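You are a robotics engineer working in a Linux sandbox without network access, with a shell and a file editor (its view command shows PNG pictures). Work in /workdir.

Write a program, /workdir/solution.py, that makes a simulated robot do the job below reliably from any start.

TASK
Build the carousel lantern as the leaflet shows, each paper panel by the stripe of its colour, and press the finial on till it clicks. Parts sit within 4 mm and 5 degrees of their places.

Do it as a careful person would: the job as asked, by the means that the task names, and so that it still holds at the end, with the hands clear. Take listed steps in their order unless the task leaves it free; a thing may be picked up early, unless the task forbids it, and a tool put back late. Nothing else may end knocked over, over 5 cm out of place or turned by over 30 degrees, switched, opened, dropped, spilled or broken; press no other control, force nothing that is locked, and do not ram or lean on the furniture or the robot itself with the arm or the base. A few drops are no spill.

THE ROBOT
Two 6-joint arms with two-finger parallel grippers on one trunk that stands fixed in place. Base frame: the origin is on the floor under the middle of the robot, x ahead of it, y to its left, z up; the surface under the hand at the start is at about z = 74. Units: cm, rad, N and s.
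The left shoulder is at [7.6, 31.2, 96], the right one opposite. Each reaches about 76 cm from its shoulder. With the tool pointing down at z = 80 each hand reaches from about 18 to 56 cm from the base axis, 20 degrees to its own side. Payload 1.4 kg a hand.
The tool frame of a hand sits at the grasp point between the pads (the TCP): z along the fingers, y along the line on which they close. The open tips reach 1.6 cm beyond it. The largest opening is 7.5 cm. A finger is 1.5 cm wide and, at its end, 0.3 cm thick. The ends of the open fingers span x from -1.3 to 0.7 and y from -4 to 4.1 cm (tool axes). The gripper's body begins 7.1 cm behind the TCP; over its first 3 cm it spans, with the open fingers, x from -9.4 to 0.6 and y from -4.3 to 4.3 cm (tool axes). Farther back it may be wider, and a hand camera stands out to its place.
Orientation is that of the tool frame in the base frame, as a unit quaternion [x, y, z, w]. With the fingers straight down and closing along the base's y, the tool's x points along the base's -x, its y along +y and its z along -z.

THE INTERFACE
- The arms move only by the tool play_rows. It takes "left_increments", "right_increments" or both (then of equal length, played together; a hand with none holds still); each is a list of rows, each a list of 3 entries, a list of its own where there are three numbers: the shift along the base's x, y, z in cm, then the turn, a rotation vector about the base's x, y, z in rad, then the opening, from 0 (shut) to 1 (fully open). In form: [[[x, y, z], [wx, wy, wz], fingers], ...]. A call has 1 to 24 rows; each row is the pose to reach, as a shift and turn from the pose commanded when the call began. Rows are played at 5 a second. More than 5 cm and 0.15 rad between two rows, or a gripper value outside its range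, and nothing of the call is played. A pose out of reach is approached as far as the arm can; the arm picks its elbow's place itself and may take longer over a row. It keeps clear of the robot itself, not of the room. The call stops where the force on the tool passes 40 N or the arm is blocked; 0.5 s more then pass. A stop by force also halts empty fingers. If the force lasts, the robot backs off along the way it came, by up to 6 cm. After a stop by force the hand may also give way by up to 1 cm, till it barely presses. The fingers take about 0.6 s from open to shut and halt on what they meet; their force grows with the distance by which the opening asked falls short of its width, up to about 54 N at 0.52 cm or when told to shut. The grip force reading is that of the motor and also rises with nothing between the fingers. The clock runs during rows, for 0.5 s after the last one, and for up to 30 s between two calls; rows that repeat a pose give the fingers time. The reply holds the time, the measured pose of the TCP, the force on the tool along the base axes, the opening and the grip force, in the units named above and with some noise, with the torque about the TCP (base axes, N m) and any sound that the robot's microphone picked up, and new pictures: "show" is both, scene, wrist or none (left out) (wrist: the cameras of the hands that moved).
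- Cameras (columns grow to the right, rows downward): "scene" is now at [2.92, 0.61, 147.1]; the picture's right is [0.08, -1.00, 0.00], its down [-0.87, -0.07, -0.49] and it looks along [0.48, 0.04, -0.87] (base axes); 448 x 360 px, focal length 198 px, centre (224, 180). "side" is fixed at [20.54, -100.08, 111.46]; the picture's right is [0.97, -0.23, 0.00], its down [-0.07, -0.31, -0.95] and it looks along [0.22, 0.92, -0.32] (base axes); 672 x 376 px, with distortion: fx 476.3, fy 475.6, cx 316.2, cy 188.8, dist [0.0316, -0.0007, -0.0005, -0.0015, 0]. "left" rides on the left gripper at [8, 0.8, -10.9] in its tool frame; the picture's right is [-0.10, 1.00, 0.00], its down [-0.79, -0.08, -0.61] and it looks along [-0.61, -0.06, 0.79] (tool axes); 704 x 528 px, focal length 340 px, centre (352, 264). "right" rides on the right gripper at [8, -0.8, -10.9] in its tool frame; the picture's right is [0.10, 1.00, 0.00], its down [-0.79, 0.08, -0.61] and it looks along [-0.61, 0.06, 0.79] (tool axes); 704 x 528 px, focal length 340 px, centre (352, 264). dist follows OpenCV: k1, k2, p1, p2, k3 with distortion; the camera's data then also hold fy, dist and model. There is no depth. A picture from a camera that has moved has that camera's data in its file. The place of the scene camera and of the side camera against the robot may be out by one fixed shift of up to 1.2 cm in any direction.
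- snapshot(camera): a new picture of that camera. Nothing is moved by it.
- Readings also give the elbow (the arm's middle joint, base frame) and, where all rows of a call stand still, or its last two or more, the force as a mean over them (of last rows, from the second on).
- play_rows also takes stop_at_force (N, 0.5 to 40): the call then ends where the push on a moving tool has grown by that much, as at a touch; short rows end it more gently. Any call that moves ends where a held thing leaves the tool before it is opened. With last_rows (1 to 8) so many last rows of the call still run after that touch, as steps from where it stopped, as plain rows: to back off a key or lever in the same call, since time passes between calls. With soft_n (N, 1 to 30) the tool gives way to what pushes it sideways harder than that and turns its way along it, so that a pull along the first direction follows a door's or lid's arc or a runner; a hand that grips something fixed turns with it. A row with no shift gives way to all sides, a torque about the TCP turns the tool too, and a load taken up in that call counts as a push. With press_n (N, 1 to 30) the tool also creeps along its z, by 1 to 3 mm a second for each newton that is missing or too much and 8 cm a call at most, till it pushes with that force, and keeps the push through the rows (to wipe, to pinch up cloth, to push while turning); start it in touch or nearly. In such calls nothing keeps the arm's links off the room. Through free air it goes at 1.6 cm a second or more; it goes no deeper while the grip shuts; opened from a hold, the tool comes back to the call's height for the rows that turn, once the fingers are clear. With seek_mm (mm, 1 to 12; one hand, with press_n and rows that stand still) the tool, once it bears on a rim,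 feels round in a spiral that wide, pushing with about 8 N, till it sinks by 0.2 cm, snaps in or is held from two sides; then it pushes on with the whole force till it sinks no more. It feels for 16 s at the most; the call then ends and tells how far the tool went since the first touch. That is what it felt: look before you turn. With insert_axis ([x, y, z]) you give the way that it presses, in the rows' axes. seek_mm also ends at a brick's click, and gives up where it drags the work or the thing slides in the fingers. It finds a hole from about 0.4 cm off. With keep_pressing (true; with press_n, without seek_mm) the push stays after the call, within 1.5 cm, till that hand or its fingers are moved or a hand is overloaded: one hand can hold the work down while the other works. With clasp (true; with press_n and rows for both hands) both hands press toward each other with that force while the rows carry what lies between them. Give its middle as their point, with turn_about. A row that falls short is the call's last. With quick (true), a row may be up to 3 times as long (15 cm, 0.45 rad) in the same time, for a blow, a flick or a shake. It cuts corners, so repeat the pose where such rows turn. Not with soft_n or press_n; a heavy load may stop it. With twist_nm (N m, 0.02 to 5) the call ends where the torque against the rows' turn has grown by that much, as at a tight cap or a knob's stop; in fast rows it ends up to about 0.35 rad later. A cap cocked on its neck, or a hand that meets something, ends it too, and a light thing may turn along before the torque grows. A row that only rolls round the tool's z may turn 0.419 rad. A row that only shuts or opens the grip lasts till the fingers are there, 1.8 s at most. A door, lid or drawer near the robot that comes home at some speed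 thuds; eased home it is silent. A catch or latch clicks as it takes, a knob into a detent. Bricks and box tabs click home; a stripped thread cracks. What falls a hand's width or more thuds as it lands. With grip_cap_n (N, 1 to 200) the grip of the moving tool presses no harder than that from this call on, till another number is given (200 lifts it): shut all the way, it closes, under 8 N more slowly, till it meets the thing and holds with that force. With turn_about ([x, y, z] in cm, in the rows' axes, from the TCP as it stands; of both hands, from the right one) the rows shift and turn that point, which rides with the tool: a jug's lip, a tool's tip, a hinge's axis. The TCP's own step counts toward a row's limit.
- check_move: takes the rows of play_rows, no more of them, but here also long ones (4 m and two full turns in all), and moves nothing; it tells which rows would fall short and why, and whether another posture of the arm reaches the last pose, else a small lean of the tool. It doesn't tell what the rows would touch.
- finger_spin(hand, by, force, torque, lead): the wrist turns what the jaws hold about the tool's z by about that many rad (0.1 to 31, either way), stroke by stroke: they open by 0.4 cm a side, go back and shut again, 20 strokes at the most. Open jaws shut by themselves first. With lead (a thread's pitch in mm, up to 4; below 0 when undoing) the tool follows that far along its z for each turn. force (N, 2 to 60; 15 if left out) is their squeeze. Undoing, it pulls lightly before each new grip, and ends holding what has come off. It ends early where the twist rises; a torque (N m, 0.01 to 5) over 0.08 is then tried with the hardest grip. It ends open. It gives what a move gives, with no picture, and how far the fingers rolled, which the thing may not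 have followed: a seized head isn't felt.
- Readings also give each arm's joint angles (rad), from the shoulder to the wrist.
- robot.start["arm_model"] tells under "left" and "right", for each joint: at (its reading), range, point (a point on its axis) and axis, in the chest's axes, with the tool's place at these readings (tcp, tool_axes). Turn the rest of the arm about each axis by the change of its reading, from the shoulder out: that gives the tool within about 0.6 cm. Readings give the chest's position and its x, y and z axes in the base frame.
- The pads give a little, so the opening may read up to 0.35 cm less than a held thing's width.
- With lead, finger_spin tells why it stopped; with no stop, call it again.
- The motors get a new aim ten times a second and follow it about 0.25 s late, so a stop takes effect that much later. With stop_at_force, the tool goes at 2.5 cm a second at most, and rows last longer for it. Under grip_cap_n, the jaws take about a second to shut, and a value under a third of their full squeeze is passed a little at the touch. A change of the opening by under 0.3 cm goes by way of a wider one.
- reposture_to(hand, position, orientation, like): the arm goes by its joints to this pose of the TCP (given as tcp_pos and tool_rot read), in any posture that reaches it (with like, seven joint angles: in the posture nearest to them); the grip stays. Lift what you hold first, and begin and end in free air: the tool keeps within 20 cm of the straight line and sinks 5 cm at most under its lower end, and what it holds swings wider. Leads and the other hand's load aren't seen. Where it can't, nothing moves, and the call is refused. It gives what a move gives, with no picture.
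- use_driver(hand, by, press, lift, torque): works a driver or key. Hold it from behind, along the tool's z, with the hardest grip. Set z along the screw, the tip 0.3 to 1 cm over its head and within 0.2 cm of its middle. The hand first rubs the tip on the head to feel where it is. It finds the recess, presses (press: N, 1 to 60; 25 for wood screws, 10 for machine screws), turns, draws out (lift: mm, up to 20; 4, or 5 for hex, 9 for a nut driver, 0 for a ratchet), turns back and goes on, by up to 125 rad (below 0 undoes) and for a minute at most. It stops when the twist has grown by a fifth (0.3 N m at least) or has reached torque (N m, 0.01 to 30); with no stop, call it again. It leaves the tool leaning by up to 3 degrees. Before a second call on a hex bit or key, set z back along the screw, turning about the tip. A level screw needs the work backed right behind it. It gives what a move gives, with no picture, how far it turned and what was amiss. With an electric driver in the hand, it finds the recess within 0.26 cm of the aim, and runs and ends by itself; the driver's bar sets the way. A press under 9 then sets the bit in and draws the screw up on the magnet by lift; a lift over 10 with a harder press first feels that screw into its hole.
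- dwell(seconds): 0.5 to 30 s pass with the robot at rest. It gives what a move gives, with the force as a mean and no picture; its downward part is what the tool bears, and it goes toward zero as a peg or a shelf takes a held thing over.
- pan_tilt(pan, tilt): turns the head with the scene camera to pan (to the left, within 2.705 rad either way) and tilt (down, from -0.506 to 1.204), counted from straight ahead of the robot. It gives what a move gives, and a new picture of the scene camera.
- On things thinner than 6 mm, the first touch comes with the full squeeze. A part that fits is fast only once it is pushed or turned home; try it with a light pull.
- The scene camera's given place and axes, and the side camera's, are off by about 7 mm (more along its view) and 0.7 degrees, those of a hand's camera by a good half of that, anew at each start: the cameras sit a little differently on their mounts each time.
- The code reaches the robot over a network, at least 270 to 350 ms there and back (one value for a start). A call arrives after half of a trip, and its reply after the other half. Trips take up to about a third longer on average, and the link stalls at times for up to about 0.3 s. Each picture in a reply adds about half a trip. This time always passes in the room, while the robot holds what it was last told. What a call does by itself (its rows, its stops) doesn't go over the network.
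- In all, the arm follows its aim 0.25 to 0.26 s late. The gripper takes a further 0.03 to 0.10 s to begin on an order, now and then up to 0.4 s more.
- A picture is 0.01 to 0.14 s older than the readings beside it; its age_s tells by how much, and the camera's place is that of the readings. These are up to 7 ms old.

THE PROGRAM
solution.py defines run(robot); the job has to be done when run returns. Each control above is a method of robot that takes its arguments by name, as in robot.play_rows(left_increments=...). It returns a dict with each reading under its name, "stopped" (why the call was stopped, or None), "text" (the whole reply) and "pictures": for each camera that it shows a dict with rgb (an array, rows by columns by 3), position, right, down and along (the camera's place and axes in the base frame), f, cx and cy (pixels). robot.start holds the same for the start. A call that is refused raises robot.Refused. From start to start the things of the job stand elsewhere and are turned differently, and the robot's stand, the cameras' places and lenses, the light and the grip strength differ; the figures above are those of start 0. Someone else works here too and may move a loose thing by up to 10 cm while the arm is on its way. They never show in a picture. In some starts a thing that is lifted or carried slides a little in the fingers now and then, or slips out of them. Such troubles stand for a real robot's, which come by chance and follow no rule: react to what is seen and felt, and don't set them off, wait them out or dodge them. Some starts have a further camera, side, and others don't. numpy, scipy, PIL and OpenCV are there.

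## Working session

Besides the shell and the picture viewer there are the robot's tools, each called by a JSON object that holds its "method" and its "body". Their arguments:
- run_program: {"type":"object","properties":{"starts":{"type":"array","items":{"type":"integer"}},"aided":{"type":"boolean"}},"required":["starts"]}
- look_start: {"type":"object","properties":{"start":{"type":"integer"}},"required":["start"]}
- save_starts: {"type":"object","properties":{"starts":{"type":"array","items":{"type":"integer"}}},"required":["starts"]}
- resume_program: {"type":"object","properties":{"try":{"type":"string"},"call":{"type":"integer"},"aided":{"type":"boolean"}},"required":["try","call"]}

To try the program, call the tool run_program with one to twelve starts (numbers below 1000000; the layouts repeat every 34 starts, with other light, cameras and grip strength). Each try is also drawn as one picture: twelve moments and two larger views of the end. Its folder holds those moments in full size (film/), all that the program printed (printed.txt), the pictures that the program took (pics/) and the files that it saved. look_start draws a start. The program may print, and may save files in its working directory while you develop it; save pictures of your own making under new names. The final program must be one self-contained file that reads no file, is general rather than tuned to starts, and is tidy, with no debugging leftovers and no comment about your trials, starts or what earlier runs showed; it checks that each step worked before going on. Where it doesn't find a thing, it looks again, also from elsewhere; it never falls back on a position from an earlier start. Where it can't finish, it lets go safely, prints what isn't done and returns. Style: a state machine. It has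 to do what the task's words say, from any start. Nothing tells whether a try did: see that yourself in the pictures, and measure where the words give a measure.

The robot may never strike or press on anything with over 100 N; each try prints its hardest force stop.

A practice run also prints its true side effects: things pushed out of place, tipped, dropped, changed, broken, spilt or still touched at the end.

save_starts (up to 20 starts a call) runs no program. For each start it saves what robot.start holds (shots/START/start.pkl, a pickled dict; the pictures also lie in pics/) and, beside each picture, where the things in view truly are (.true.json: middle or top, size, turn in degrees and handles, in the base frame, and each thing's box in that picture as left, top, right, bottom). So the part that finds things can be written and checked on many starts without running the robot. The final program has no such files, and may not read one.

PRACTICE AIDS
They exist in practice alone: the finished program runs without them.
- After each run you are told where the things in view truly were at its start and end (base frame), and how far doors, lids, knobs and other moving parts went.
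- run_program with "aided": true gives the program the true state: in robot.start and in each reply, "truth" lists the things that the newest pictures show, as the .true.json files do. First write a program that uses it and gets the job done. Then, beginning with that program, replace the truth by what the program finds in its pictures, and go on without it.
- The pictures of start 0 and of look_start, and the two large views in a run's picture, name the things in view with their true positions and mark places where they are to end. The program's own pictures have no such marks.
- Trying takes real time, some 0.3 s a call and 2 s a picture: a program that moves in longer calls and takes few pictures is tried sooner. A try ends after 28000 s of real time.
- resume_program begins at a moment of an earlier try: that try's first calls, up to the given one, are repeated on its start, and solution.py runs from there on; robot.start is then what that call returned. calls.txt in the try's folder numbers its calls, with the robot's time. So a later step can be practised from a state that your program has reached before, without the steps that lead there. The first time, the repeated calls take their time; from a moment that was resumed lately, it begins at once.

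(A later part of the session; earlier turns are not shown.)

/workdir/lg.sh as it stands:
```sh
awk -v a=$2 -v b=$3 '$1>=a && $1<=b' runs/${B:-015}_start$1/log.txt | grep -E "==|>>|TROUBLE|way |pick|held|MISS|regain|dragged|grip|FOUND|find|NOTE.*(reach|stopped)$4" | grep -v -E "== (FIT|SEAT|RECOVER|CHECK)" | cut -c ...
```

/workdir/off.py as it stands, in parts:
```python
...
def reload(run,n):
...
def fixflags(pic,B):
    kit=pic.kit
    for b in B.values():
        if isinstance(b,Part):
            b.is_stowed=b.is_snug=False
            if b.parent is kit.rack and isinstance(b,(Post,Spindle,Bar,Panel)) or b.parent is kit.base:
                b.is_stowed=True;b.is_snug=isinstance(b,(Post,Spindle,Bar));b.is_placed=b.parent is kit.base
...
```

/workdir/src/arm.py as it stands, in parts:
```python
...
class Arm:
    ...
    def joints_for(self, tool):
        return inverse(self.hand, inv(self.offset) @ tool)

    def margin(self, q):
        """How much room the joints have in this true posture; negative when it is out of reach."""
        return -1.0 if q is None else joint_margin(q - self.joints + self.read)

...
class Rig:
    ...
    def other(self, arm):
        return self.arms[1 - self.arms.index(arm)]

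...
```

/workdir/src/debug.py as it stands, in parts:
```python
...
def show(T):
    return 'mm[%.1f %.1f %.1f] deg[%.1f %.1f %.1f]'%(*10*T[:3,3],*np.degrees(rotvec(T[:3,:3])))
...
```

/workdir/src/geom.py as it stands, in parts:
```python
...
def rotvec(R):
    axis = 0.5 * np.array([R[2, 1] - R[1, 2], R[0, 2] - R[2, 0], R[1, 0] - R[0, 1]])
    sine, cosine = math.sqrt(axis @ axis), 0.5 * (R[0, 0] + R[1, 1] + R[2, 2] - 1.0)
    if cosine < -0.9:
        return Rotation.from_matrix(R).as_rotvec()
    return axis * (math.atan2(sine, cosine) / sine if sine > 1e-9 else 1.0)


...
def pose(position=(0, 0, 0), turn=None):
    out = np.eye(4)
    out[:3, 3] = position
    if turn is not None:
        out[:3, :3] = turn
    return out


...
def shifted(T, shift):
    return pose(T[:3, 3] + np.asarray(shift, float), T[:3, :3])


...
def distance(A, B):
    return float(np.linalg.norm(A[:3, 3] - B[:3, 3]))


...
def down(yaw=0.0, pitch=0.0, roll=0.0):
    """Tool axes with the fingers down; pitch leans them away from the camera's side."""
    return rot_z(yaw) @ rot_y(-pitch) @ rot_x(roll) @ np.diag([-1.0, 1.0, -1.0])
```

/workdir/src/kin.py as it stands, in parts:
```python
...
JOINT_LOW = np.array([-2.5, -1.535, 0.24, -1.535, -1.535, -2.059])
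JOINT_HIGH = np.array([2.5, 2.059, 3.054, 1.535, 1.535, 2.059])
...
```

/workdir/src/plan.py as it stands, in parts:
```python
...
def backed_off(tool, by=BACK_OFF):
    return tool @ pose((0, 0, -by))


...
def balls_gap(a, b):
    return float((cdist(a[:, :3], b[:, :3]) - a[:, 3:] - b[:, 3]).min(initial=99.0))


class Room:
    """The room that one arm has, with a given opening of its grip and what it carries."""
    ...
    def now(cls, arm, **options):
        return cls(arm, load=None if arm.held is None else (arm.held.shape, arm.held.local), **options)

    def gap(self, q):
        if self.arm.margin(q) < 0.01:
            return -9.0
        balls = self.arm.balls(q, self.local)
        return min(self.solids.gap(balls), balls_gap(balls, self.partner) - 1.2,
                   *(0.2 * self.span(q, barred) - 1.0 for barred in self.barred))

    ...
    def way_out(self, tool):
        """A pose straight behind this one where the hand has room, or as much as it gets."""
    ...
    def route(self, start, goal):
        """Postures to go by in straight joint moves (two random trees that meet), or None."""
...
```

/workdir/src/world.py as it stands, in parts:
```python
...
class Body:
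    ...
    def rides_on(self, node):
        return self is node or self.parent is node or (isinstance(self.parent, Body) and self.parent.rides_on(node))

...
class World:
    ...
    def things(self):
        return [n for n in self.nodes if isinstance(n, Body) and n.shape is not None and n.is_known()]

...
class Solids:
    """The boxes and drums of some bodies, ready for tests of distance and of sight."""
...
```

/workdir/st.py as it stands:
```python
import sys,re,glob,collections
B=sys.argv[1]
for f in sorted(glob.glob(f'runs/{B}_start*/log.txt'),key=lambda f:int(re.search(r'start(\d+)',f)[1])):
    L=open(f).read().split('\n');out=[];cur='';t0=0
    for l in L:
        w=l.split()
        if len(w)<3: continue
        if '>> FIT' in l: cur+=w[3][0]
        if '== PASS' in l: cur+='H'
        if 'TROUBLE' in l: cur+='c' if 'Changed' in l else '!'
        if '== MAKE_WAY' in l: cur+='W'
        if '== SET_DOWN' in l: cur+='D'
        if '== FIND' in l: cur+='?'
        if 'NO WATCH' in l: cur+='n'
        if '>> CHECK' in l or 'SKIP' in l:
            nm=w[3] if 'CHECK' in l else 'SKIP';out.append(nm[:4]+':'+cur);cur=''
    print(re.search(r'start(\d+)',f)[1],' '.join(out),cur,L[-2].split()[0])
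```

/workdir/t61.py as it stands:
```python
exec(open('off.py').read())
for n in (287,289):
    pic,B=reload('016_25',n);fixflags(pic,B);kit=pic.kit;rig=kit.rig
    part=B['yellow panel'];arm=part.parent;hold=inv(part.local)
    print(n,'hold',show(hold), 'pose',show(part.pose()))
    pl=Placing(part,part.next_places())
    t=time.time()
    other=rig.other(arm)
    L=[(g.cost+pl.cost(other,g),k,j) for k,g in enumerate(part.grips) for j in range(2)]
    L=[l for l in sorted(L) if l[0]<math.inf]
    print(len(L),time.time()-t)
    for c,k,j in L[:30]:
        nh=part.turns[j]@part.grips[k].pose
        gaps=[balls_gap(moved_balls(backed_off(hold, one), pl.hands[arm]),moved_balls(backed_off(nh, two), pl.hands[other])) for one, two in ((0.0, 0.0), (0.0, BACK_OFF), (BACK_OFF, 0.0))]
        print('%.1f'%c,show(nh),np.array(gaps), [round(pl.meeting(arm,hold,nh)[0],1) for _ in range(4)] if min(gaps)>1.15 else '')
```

```bash
cd /workdir && sed -i 's/for c,k,j in L\[:30\]:/for c,k,j in L[30:]:/' t61.py && export OMP_NUM_THREADS=1 OPENBLAS_NUM_THREADS=1; python t61.py; for s in 8 29 45; do echo "--- $s"; grep -n "TROUBLE" runs/016_start$s/log.txt | cut -c1-200; done; python st.py 016
```

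```text
287 hold mm[0.0 25.6 129.4] deg[119.5 -119.6 15.1] pose mm[510.7 325.6 783.0] deg[0.6 0.9 4.8]
38 0.2863781452178955
6.2 mm[-0.0 -2.1 128.7] deg[-119.3 119.3 15.7] [-2.687 -1.83  -3.845] 
6.2 mm[0.0 2.1 128.7] deg[119.3 119.3 -15.7] [-3.26  -2.902 -3.009] 
6.4 mm[-0.0 14.7 124.4] deg[-87.3 87.3 55.6] [-0.432  0.38   0.959] 
6.4 mm[-0.0 -14.7 124.4] deg[87.3 87.3 -55.6] [-5.852 -5.376 -3.97 ] 
7.6 mm[-0.0 37.7 124.4] deg[-87.3 87.3 55.6] [-0.982 -0.872 -0.451] 
7.6 mm[-0.0 -37.7 124.4] deg[87.3 87.3 -55.6] [-5.307 -5.124 -3.227] 
8.3 mm[-0.0 -29.3 124.4] deg[-87.3 87.3 55.6] [2.066 3.292 4.903] [1.9, 1.9, 3.6, 2.8]
8.3 mm[0.0 29.3 124.4] deg[87.3 87.3 -55.6] [-3.925 -3.311 -3.176] 
289 hold mm[0.2 24.6 128.9] deg[120.0 -119.9 14.3] pose mm[365.1 -60.3 932.6] deg[-4.6 -24.7 -39.7]
38 0.2082962989807129
6.3 mm[-0.0 -2.1 128.7] deg[-119.3 119.3 15.7] [-2.679 -1.819 -3.605] 
6.3 mm[0.0 2.1 128.7] deg[119.3 119.3 -15.7] [-3.048 -2.667 -2.844] 
6.4 mm[-0.0 14.7 124.4] deg[-87.3 87.3 55.6] [-0.422  0.203  0.815] 
6.4 mm[-0.0 -14.7 124.4] deg[87.3 87.3 -55.6] [-5.724 -5.152 -3.754] 
7.6 mm[-0.0 37.7 124.4] deg[-87.3 87.3 55.6] [-0.915 -1.116 -0.516] 
7.6 mm[-0.0 -37.7 124.4] deg[87.3 87.3 -55.6] [-5.193 -5.345 -3.355] 
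8.3 mm[-0.0 -29.3 124.4] deg[-87.3 87.3 55.6] [1.871 3.031 4.765] [inf, inf, inf, inf]
8.3 mm[0.0 29.3 124.4] deg[87.3 87.3 -55.6] [-3.738 -3.092 -3.052] 
--- 8
289: 242 TROUBLE Changed('the tea light 2 has slid in the fingers')
1038: 903 TROUBLE Trouble('the fingers do not get round the green panel')
1764:1548 TROUBLE Trouble('the yellow panel sticks on its way down')
1920:1645 TROUBLE Changed('the base has moved')
--- 29
299: 273 TROUBLE Changed('the tea light 2 has moved')
337: 315 TROUBLE Trouble('the left arm was stopped on its way')
339: 315 TROUBLE Trouble('the tea light 2 has slipped out of the fingers')
767: 710 TROUBLE Trouble('the spindle does not go into its place')
938: 852 TROUBLE Changed('the tray has moved')
1039: 940 TROUBLE Trouble('the fingers do not get round the post 1')
1069: 976 TROUBLE Trouble('the right arm was stopped on its way')
1087: 991 TROUBLE Changed('the post 1 has slid in the fingers')
1339:1187 TROUBLE Trouble('the post 3 sticks on its way down')
1727:1482 TROUBLE Changed('the red panel has slid in the fingers')
1833:1550 TROUBLE Changed('the rack has moved')
2112:1772 TROUBLE Trouble('the yellow panel sticks on its way down')
2126:1790 TROUBLE Changed('the yellow panel has slid in the fingers')
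--- 45
172: 118 TROUBLE Changed('the tea light 1 has moved')
678: 552 TROUBLE Trouble('the fingers do not get round the post 1')
1504:1202 TROUBLE Trouble('the yellow panel sticks on its way down')
8 tea:??p tea:cp spin:s caro:?p post:Hs post:s post:HHs post:s gree:!Hpr red:p blue:HHp yell:W?Hpr!prpcpr top:p fini:?p  1938
25 tea:??p tea:p spin:s caro:?p post:Hs post:s post:ssl post:s gree:p red:cp blue:p SKIP:H!D?W!?W!?W!?W!?W! top:p fini:p  1287
26 tea:??p tea:W?W?p spin:ss caro:?p post:Hs post:s post:s post:s gree:Hp red:p blue:p yell:cp top:p fini:p  1392
27 tea:???p tea:ps spin:s caro:p post:s post:s post:s post:s gree:p red:p blue:pr yell:p top:p fini:ps  1370
28 tea:?cp tea:psp spin:s caro:?p post:s post:s post:s post:s gree:prp red:prp blue:Hp yell:W?p top:p fini:p  1461
29 tea:?p tea:W?c?!!?p spin:ssssss!ss caro:?cp post:!!cs post:s post:s!s post:s gree:prp red:cp blue:cprp yell:p!cp top:p fini:p  2025
30 tea:??p tea:p spin:s caro:?p post:Hs post:s post:s post:s gree:Hprp red:p blue:p yell:W?p top:p fini:p  1380
31 tea:??ps tea:p spin:s caro:?p post:Hs post:s post:s post:s gree:p blue:Hp yell:p red:W?Hpr top:p fini:p  1401
32 tea:?p tea:p spin:s caro:p post:Hcs post:s post:s post:s gree:ccp red:p blue:p yell:Hp top:p fini:p  1286
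33 tea:??p tea:p spin:s caro:p post:Hs post:s post:s post:s gree:Hp red:p blue:p yell:W?Hp top:p fini:p  1420
45 tea:??c?p tea:psps spin:s caro:p post:H!Hs post:s post:s post:s gree:p red:prp blue:p yell:Hp!p top:p fini:p  1427
54 tea:??p tea:p spin:s caro:p post:Hs post:s post:s post:s gree:prpspr red:p blue:p yell:Hp top:p fini:p  1365
```

```bash
cd /workdir && cat > t62.py <<'E'
exec(open('off.py').read())
pic,B=reload('016_25',289);fixflags(pic,B);kit=pic.kit;rig=kit.rig
part=B['yellow panel'];giver=part.parent;arm=rig.other(giver)
nh=min((t@g.pose for t in part.turns for g in part.grips),key=lambda T:np.linalg.norm(T[:3,3]-[0,-2.93,12.44])+np.linalg.norm(np.degrees(rotvec(T[:3,:3]))-[-87.3,87.3,55.6])/10)
opening=part.width+part.spare;arm.opening=opening
planned=part.pose()@nh
before=Room(arm,opening).way_out(planned)
q=arm.joints_for(before);room=Room.now(arm)
print('tool',show(arm.tool),arm.joints,'\ngoal',show(before),q,room.gap(q),room.gap(arm.joints),distance(before,planned))
print('giver',show(giver.tool))
side=-1;qr=arm.joints_for(pose((24, 38 * side, 108), down(0.0, 0.5)))
for name,a,b in (('direct',arm.joints,q),('to rest',arm.joints,qr),('from rest',qr,q)):
    for k in range(5):
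        t=time.time();w=room.route(a,b);print(name,w and len(w),'%.1f'%(time.time()-t))
E
export OMP_NUM_THREADS=1 OPENBLAS_NUM_THREADS=1; python t62.py; grep -h "path .* None" runs/016_*/log.txt runs/015_*/log.txt | wc -l;  grep  "path .* None" runs/016_*/log.txt
```

```text
tool mm[354.5 -114.3 1005.8] deg[-119.8 92.0 42.3] [0.39  0.208 1.546 1.305 0.678 1.408] 
goal mm[273.0 -80.6 1056.5] deg[-59.0 91.6 9.6] [ 1.058 -0.7    2.465  0.166 -0.337  0.312] 1.238399009707763 3.0604343265415968 4.0000000000000036
giver mm[334.7 -14.0 1051.6] deg[-69.0 159.8 -39.8]
direct None 2.6
direct None 3.3
direct None 3.5
direct None 3.4
direct None 2.7
to rest 2 0.0
to rest 2 0.0
to rest 2 0.0
to rest 2 0.0
to rest 2 0.0
from rest None 5.8
from rest None 8.1
from rest None 6.5
from rest None 9.2
from rest None 6.3
21
runs/016_start25/log.txt: 428   path left None gap -0.19 from 1.23
runs/016_start25/log.txt:1074   path right None gap 1.25 from 3.09
runs/016_start29/log.txt:  80   path left None gap 3.59 from 3.59
runs/016_start8/log.txt:1241   path right None gap -1.34 from 0.96
```

```bash
cd /workdir && cat >> t62.py <<'E'
E
sed -i '/^for name,a,b/,$d' t62.py && cat >> t62.py <<'E'
print(JOINT_LOW,JOINT_HIGH)
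def why(q):
    if arm.margin(q)<0.01: return 'limit'
    balls=arm.balls(q,room.local)
    g={b.name:Solids([(b.shape,b.pose())]).gap(balls) for b in rig.world.things() if not b.rides_on(arm)}
    g['partner']=balls_gap(balls,room.partner)-1.2
    return [(k,round(v,1)) for k,v in sorted(g.items(),key=lambda kv:kv[1])[:3]]
for by in (0,2,4,6,8,10): print(by,why(arm.joints_for(backed_off(planned,by))))
for d in ((0,-3,0),(0,-6,0),(0,0,3),(0,0,6),(3,0,0),(3,-3,0),(3,-6,0),(3,-6,3)): print(d,why(arm.joints_for(shifted(before,np.array(d,float)))))
for s in np.linspace(0,1,15): print('%.2f'%s,why(q+(qr-q)*s))
E
export OMP_NUM_THREADS=1 OPENBLAS_NUM_THREADS=1; python t62.py; grep -n "def trunk_shape" -A14 src/shapes.py
```

```text
tool mm[354.5 -114.3 1005.8] deg[-119.8 92.0 42.3] [0.39  0.208 1.546 1.305 0.678 1.408] 
goal mm[273.0 -80.6 1056.5] deg[-59.0 91.6 9.6] [ 1.058 -0.7    2.465  0.166 -0.337  0.312] 1.238399009707763 3.0604343265415968 4.0000000000000036
giver mm[334.7 -14.0 1051.6] deg[-69.0 159.8 -39.8]
[-2.5   -1.535  0.24  -1.535 -1.535 -2.059] [2.5   2.059 3.054 1.535 1.535 2.059]
0 [('partner', 0.2), ('yellow panel', 1.1), ('trunk', 2.8)]
2 [('partner', 0.7), ('yellow panel', 1.2), ('trunk', 2.1)]
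4 [('yellow panel', 1.2), ('trunk', 1.5), ('partner', 1.5)]
6 [('trunk', 0.9), ('yellow panel', 1.8), ('partner', 2.7)]
8 [('trunk', 0.4), ('yellow panel', 3.3), ('partner', 4.2)]
10 [('trunk', 0.1), ('yellow panel', 5.2), ('partner', 5.9)]
(0, -3, 0) [('trunk', 0.5), ('yellow panel', 0.8), ('partner', 3.6)]
(0, -6, 0) [('trunk', -0.2), ('yellow panel', 3.4), ('partner', 6.1)]
(0, 0, 3) [('partner', 0.2), ('trunk', 1.6), ('yellow panel', 2.8)]
(0, 0, 6) [('partner', 0.5), ('trunk', 1.8), ('yellow panel', 5.6)]
(3, 0, 0) [('yellow panel', -0.1), ('partner', 0.5), ('trunk', 2.1)]
(3, -3, 0) [('trunk', 1.1), ('yellow panel', 1.8), ('partner', 2.9)]
(3, -6, 0) [('trunk', 0.3), ('yellow panel', 3.9), ('partner', 5.6)]
(3, -6, 3) [('trunk', 0.6), ('partner', 4.8), ('yellow panel', 5.2)]
0.00 [('yellow panel', 1.2), ('trunk', 1.5), ('partner', 1.5)]
0.07 [('yellow panel', 0.5), ('trunk', 1.6), ('partner', 1.7)]
0.14 [('trunk', 1.7), ('partner', 3.0), ('yellow panel', 3.1)]
0.21 [('trunk', 1.8), ('partner', 4.9), ('yellow panel', 5.2)]
0.29 [('trunk', 1.9), ('partner', 6.8), ('yellow panel', 7.3)]
0.36 [('trunk', 2.1), ('partner', 9.0), ('yellow panel', 9.5)]
0.43 [('trunk', 2.2), ('partner', 11.3), ('yellow panel', 11.7)]
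0.50 [('trunk', 2.3), ('partner', 13.7), ('yellow panel', 14.0)]
0.57 [('trunk', 2.4), ('partner', 16.0), ('yellow panel', 16.2)]
0.64 [('trunk', 2.5), ('partner', 18.3), ('yellow panel', 18.3)]
0.71 [('trunk', 2.6), ('yellow panel', 20.4), ('partner', 20.4)]
0.79 [('trunk', 2.7), ('yellow panel', 22.4), ('partner', 22.4)]
0.86 [('trunk', 2.9), ('yellow panel', 24.3), ('partner', 24.4)]
0.93 [('trunk', 3.0), ('yellow panel', 25.8), ('partner', 26.1)]
1.00 [('trunk', 3.1), ('yellow panel', 27.2), ('partner', 27.7)]
328:def trunk_shape():
329-    """The robot's trunk, and the level in front of it that the hands stay above."""
330-    s = Shape()
331-    s.box((17, -110, 60), (110, 110, TABLE_Z - 0.2))
332-    s.box((-10, -47, 79.2), (16.9, 47, 87.4))
333-    s.box((-3, -3, 86), (3, 3, 135))
334-    for y in (-30, 30):
335-        s.drum(6.5, 86, 100, (6, y))
336-    return s.done()
```

```bash
cd /workdir && B=016 ./lg.sh 8 1380 1760; echo ------; B=016 ./lg.sh 29 1700 1860; echo -----; B=016 ./lg.sh 45 1080 1280
```

```text
1394 grip rack's bar 3.20 49.60
1402 dragged rack mm[10.5 -11.3 -0.0] deg[-0.0 -0.0 -2.7] [ 4.5 -4.   0.2]
1405 dragged rack mm[-0.3 -0.1 0.0] deg[0.0 -0.0 -2.9] [ 4.7 -3.3 -0.2]
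1410 == CHOOSE yellow panel cpu 233.05
1410 == FIND yellow panel cpu 233.05
1410 find rack [45.1 30.5 74.7]
1415 == CHOOSE yellow panel cpu 233.93
1415 pick yellow panel 9.69 left
1415 == TAKE yellow panel cpu 234.42
1437 grip yellow panel 0.33 50.60
1440 held mm[-1.6 0.8 0.1] deg[-1.0 2.3 -0.8]
1440 == BRING yellow panel cpu 235.24
1440 way inf 6.34 5 slack 1.00
1440 == PASS_ON yellow panel cpu 235.53
1472 grip yellow panel 0.29 49.80
1476 held mm[-0.4 -1.2 0.1] deg[1.7 -1.0 1.6]
1476 == BRING yellow panel cpu 237.89
1476 way 0.00 0.00 1 slack 0.00
1501 >> FIT plain yellow panel mm[1.9 -6.4 0.5] deg[-0.3 -0.1 0.6] [ 0.7 13.1]
1527 >> FIT rock yellow panel mm[1.1 1.3 -14.0] deg[2.5 0.0 -0.6] [ 0.2 11.9]
1531 >> SEAT yellow panel mm[-0.4 -2.6 85.5] deg[-0.0 0.2 -0.5] 0.28 8.55 [5.3 0.8 1. ]
1536 >> SEAT yellow panel mm[1.5 -2.7 54.3] deg[-0.3 -0.6 0.7] 0.35 5.46 [-0.2  1.3  3.4]
1540 >> SEAT yellow panel mm[0.7 -4.8 26.2] deg[-0.9 -0.2 0.0] 0.49 2.72 [-0.3  0.   3.6]
1548     MISS base 0.52 chi 25 len 957 sh 0.30 far 2.0 
1548 >> SEAT yellow panel mm[0.8 -6.0 10.9] deg[-1.7 0.2 0.5] 0.62 1.29 [ 0.2 -0.3  7.2]
1548 TROUBLE Trouble('the yellow panel sticks on its way down')
1558 == BRING yellow panel cpu 250.01
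1558 way 0.00 4.00 1 slack 0.00
1567     MISS base 0.59 chi 27 len 1171 sh 0.48 far 1.3 
1574     MISS base 0.61 chi 54 len 1171 sh 0.48 far 1.9 
1584 >> FIT plain yellow panel mm[-1.4 -4.6 1.5] deg[-0.5 0.4 -0.6] [ 0.5 13.2]
1594     MISS base 0.59 chi 54 len 1161 sh 0.48 far 1.4 
1599     MISS base 0.59 chi 39 len 1163 sh 0.48 far 2.2 
1606     MISS base 0.50 chi 54 len 1149 sh 0.47 far 2.4 
1606 >> FIT rock yellow panel mm[-0.3 -11.1 2.5] deg[-0.4 -0.1 -0.7] [ 1.1 13.3]
1612     MISS base 0.60 chi 94 len 1153 sh 0.47 far 2.3 
1618     MISS base 0.58 chi 39 len 1162 sh 0.48 far 2.4 
1623     MISS base 0.53 chi 51 len 630 sh 0.20 far 3.0 
1633     MISS base 0.53 chi 26 len 1146 sh 0.47 far 1.6 
1633 >> FIT plain yellow panel mm[-2.0 -10.6 2.8] deg[-1.0 0.3 -0.0] [ 1.1 13.4]
1639     MISS base 0.60 chi 170 len 1155 sh 0.47 far 3.4 
1645 TROUBLE Changed('the base has moved')
1649 == BRING yellow panel cpu 274.00
1649 way 0.00 4.00 1 slack 0.00
1676     MISS yellow panel 0.55 chi 26 len 675 sh 0.92 far 3.5 
1676     regain yellow panel 0.64 427.56 0.62 46
1694 >> FIT plain yellow panel mm[0.8 3.4 -8.8] deg[5.6 0.9 -0.4] [ 0.4 12.8]
1723 >> FIT rock yellow panel mm[-0.2 -1.0 -9.4] deg[-0.7 0.5 0.1] [ 0.1 12.1]
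1726 >> SEAT yellow panel mm[0.6 1.2 88.1] deg[0.2 -0.2 0.2] 0.14 8.83 [-0.3  1.   2.1]
1730 >> SEAT yellow panel mm[-0.1 0.3 55.5] deg[-0.1 -0.2 -0.5] 0.07 5.56 [ 0.1 -1.7  2.6]
1734 >> SEAT yellow panel mm[0.7 1.3 22.7] deg[0.1 -0.1 0.1] 0.15 2.28 [ 0.1 -0.2  2.3]
1738 >> SEAT yellow panel mm[-0.0 0.3 -0.4] deg[-0.3 0.3 0.2] 0.04 -0.01 [-0.4 -0.3  5.4]
1738 == RELEASE yellow panel cpu 292.66
1744 >> CHECK yellow panel [True, True] mm[-0.3 -0.5 0.1] deg[-0.3 -0.1 1.0]
1744 == CHOOSE yellow panel cpu 293.05
1744 pick top frame 0.70 right
1744 == TAKE top frame cpu 293.18
------
1702 held mm[-1.8 0.1 0.0] deg[0.4 -0.4 0.2]
1702 == BRING yellow panel cpu 260.39
1702 way 6.35 6.35 1 slack 0.00
1755 >> FIT plain yellow panel mm[0.3 -1.1 -15.0] deg[-2.4 -1.6 0.7] [ 0.1 11.8]
1758 >> SEAT yellow panel mm[2.4 -0.9 89.0] deg[0.0 -0.1 -0.0] 0.26 8.90 [2.8 1.  2.3]
1762 >> SEAT yellow panel mm[1.8 -2.0 51.7] deg[-0.7 -0.5 -1.1] 0.37 5.26 [0.8 0.1 3.2]
1766 >> SEAT yellow panel mm[1.1 -1.2 18.0] deg[-1.0 -0.4 0.3] 0.19 1.91 [-4.3  0.9  6.2]
1772 >> SEAT yellow panel mm[0.1 13.5 12.3] deg[2.9 0.2 -1.2] 1.37 1.56 [-2.3 -1.2  8.1]
1772 TROUBLE Trouble('the yellow panel sticks on its way down')
1783 == BRING yellow panel cpu 275.78
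1783 way 6.21 10.21 1 slack 0.00
1790 TROUBLE Changed('the yellow panel has slid in the fingers')
1793 == BRING yellow panel cpu 279.75
1793 way 11.37 17.37 1 slack 0.05
1818 >> FIT plain yellow panel mm[1.6 -1.2 -14.7] deg[-3.4 -1.9 -0.2] [ 0.2 11.9]
1822 >> SEAT yellow panel mm[3.3 -4.5 79.0] deg[-1.0 -0.5 0.2] 0.57 8.01 [-0.8 -0.4  2.5]
1826 >> SEAT yellow panel mm[2.5 -4.7 40.0] deg[-1.1 -0.4 -0.5] 0.56 4.12 [ 0.3 -0.6  2.6]
1830 >> SEAT yellow panel mm[-0.1 -0.0 6.1] deg[-0.4 -0.2 0.1] 0.02 0.65 [-0.5  0.   4.6]
1833 >> SEAT yellow panel mm[-0.9 1.2 0.3] deg[0.4 -0.1 0.7] 0.20 0.08 [-2.2 -1.3  6.2]
1833 == RELEASE yellow panel cpu 287.32
1839 >> CHECK yellow panel [None, True] mm[-1.4 1.8 0.5] deg[0.3 -0.6 0.9]
1839 == CHOOSE yellow panel cpu 287.71
1839 pick top frame 0.11 right
1839 == TAKE top frame cpu 287.85
1860 grip top frame 1.76 50.30
-----
1083 >> SEAT blue panel mm[-0.0 3.9 83.2] deg[1.1 -0.3 -0.1] 0.39 8.44 [ 6.1 -8.   2.2]
1086 >> SEAT blue panel mm[0.6 0.7 52.0] deg[0.1 -0.1 0.1] 0.11 5.21 [ 4.6 -5.8  1.6]
1090 >> SEAT blue panel mm[-0.3 0.7 23.4] deg[-0.0 0.1 -0.0] 0.08 2.34 [-0.3  0.   2.8]
1094 >> SEAT blue panel mm[0.5 1.1 0.1] deg[0.1 -0.1 -0.1] 0.13 0.02 [-0.8  0.3  2.8]
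1094 == RELEASE blue panel cpu 177.24
1100 >> CHECK blue panel [True, True] mm[0.0 -0.4 0.8] deg[-0.1 -0.0 -0.1]
1100 == CHOOSE blue panel cpu 177.59
1100 pick yellow panel 14.66 left
1100 == TAKE yellow panel cpu 178.37
1118 grip yellow panel 0.31 54.60
1122 held mm[-0.2 0.2 1.3] deg[0.2 0.5 0.2]
1122 == BRING yellow panel cpu 179.27
1122 way inf 14.28 5 slack 1.00
1122 == PASS_ON yellow panel cpu 179.75
1153 grip yellow panel 0.28 55.10
1158 held mm[-1.9 0.0 -0.6] deg[0.1 -0.1 -0.1]
1158 == BRING yellow panel cpu 181.89
1158 way 6.06 6.06 1 slack 0.00
1199 >> FIT plain yellow panel mm[0.4 0.4 -8.9] deg[1.7 1.4 -0.1] [ 0.1 12.3]
1202 >> SEAT yellow panel mm[0.0 -7.5 94.5] deg[-3.8 0.0 0.1] 0.76 9.88 [ 0.9 -0.4  3. ]
1202 TROUBLE Trouble('the yellow panel sticks on its way down')
1208 == BRING yellow panel cpu 191.25
1208 way 4.24 8.24 1 slack 0.00
1247 >> FIT plain yellow panel mm[-0.3 0.6 -9.3] deg[1.8 1.7 -0.1] [ 0.1 12.3]
1251 >> SEAT yellow panel mm[0.1 0.3 92.9] deg[-0.3 -0.2 -0.1] 0.04 9.32 [3.1 2.5 1.9]
1254 >> SEAT yellow panel mm[0.5 1.7 58.6] deg[0.2 0.2 0.3] 0.19 5.88 [-0.5 -0.1  3.3]
1258 >> SEAT yellow panel mm[0.7 -0.1 25.7] deg[-0.1 -0.3 0.2] 0.09 2.58 [-1.5  1.6  3.5]
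1262 >> SEAT yellow panel mm[0.5 -1.2 0.4] deg[-0.5 -0.3 -0.5] 0.16 0.09 [-1.7 -0.6  6.4]
1262 == RELEASE yellow panel cpu 206.37
1270 >> CHECK yellow panel [None, True] mm[0.7 -1.2 0.0] deg[-0.1 -0.1 -0.3]
1270 == CHOOSE yellow panel cpu 206.70
1270 pick top frame 0.61 right
1270 == TAKE top frame cpu 206.88
```

```bash
cd /workdir && grep -h "^ *[0-9]* pick .*panel" runs/016_*/log.txt | awk '{print $3,$5,$6}' | sort | awk '{a[$1]=a[$1]" "$2} END{for(k in a) print k,a[k]}'; grep -n ">> END" -B0 runs/016_start29/log.txt; awk '$1>=1990' runs/016_start29/log.txt | cut -c1-200
```

```text
red  0.75 0.96 1.40 1.61 1.81 10.20 15.72 2.11 2.21 2.22 2.38 2.44 2.57 inf inf inf
yellow  11.70 12.07 14.66 17.70 2.43 2.60 24.04 3.35 7.70 8.55 9.69 9.74 inf inf inf inf inf inf inf inf inf
green  1.51 1.59 14.68 15.43 15.45 19.76 2.02 2.83 3.51 3.77 6.67 8.29 8.83
blue  0.75 1.55 1.84 15.82 19.86 2.03 2.75 2.86 3.77 4.17 4.79 4.81 9.79
2422:2025 >> END green panel mm[-0.5 0.4 0.1] deg[0.0 0.4 -0.4]
2423:2025 >> END red panel mm[1.2 -0.3 -0.5] deg[0.2 0.6 1.6]
2424:2025 >> END blue panel mm[3.3 1.0 -1.7] deg[0.2 0.0 -0.0]
2425:2025 >> END yellow panel mm[-1.4 1.8 0.6] deg[0.3 -0.6 0.9]
2426:2025 >> END top frame mm[-0.9 -0.3 1.3] deg[0.4 -0.0 0.5]
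2427:2025 >> END finial mm[-0.7 -0.4 0.6] deg[0.3 -0.0 0.0]
 [0.  1.  0.  0. ]
 [0.  0.  1.  0. ]
 [0.  0.  0.  0.9]]
1990 NOTE call 1254 play_rows ['heard: snap'] None
1990   PIC 483 left call 1255
1990     see base 0.65 chi 10 len 1032 sh 0.37 far 0.8 mm[0.1 0.0 0.0] deg[-0.0 0.0 -0.1]
1990     see top frame 0.91 chi 9 len 1141 sh 0.89 far 0.8 mm[0.0 0.1 -0.2] deg[0.0 0.0 0.0]
1990     see finial 0.86 chi 0 len 59 sh 0.52 far 0.3 mm[-0.1 -0.4 0.1] deg[-0.0 0.0 0.0]
1990   PIC 484 right call 1256
1990     MISS base 0.30 chi 2 len 464 sh 0.97 far 1.5 
1990     guess base []
1990     see top frame 0.90 chi 10 len 2585 sh 0.71 far 1.3 mm[-0.0 -0.4 0.8] deg[-0.1 0.1 0.3]
1990     see finial 0.64 chi 9 len 174 sh 0.68 far 1.0 mm[0.0 -0.1 0.0] deg[-0.0 -0.1 -0.6]
1990 == CLICK finial cpu 317.90
1990 == RELEASE finial cpu 317.90
1997 == CHECK finial cpu 317.92
1997   PIC 485 right call 1260
1997     MISS base 0.34 chi 2 len 390 sh 0.99 far 0.6 
1997     guess base []
1997     see top frame 0.94 chi 1 len 2152 sh 0.82 far 0.7 mm[-0.1 0.1 0.7] deg[-0.0 -0.0 -0.0]
1997     see finial 0.54 chi 0 len 191 sh 1.00 far 0.7 mm[-0.7 0.2 0.0] deg[0.3 -0.0 0.2]
1997   PIC 486 left call 1261
1997     MISS base 0.61 chi 42 len 1047 sh 0.38 far 1.8 
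1997     guess base []
1997     see top frame 0.92 chi 2 len 1154 sh 0.91 far 0.5 mm[-0.2 0.1 0.1] deg[0.0 0.0 -0.0]
1997     see finial 0.88 chi 5 len 111 sh 0.92 far 1.3 mm[0.5 0.2 1.0] deg[0.2 -0.1 0.3]
1997 >> CHECK finial [True, True] mm[-0.5 0.5 0.9] deg[0.6 0.2 0.0]
1997 == CHOOSE finial cpu 320.40
1997 == TIDY finial cpu 320.40
1997 == INSPECT None cpu 320.40
1997   path left 2 gap 3.55 from 4.63
2005   PIC 487 left call 1264
2005     see base 0.40 chi 4 len 1640 sh 0.82 far 1.5 mm[-0.0 0.0 -0.9] deg[-0.0 0.1 -0.0]
2005     see rack 0.88 chi 4 len 148 sh 0.07 far 1.6 mm[0.8 -0.5 0.3] deg[0.0 -0.0 -0.1]
2005     see tray 0.80 chi 1 len 805 sh 0.66 far 0.9 mm[0.2 -0.2 0.1] deg[-0.0 -0.0 0.0]
2005     see red panel 0.53 chi 18 len 534 sh 0.35 far 1.6 mm[0.1 0.0 0.0] deg[0.0 0.2 1.2]
2005     see blue panel 0.76 chi 1 len 120 sh 0.12 far 0.7 mm[0.2 0.2 -0.3] deg[0.1 0.2 0.2]
2005     see top frame 0.90 chi 60 len 994 sh 0.93 far 2.3 mm[-1.0 0.8 1.2] deg[-0.1 -0.2 0.3]
2005     see finial 0.92 chi 8 len 97 sh 0.78 far 1.4 mm[-0.1 -0.5 0.3] deg[-0.2 0.1 -0.1]
2005   path left 2 gap 3.00 from 3.63
2013   path right 2 gap 4.40 from 3.28
2020   PIC 488 right call 1270
2020     see base 0.81 chi 292 len 1379 sh 0.83 far 4.6 mm[0.1 -2.4 -0.0] deg[-0.1 -0.0 1.8]
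2020     see rack 0.89 chi 6 len 498 sh 0.49 far 1.6 mm[-0.2 0.9 0.7] deg[0.1 0.0 -0.0]
2020     see green panel 0.64 chi 1 len 52 sh 0.06 far 0.5 mm[0.1 -0.0 -0.1] deg[-0.0 -0.1 -0.2]
2020     see red panel 0.78 chi 1 len 70 sh 0.08 far 0.7 mm[0.3 -0.0 -0.1] deg[-0.0 -0.1 -0.1]
2020     see top frame 0.95 chi 96 len 1628 sh 0.93 far 3.9 mm[1.7 -0.7 -0.1] deg[0.4 0.2 -1.5]
2020     see finial 0.68 chi 3 len 93 sh 0.81 far 0.8 mm[0.0 0.0 0.4] deg[-0.0 0.0 0.0]
2020   path right 2 gap 3.08 from 4.39
2025 >> END green panel mm[-0.5 0.4 0.1] deg[0.0 0.4 -0.4]
2025 >> END red panel mm[1.2 -0.3 -0.5] deg[0.2 0.6 1.6]
2025 >> END blue panel mm[3.3 1.0 -1.7] deg[0.2 0.0 -0.0]
2025 >> END yellow panel mm[-1.4 1.8 0.6] deg[0.3 -0.6 0.9]
2025 >> END top frame mm[-0.9 -0.3 1.3] deg[0.4 -0.0 0.5]
2025 >> END finial mm[-0.7 -0.4 0.6] deg[0.3 -0.0 0.0]
2025 == PARK None cpu 327.70
```

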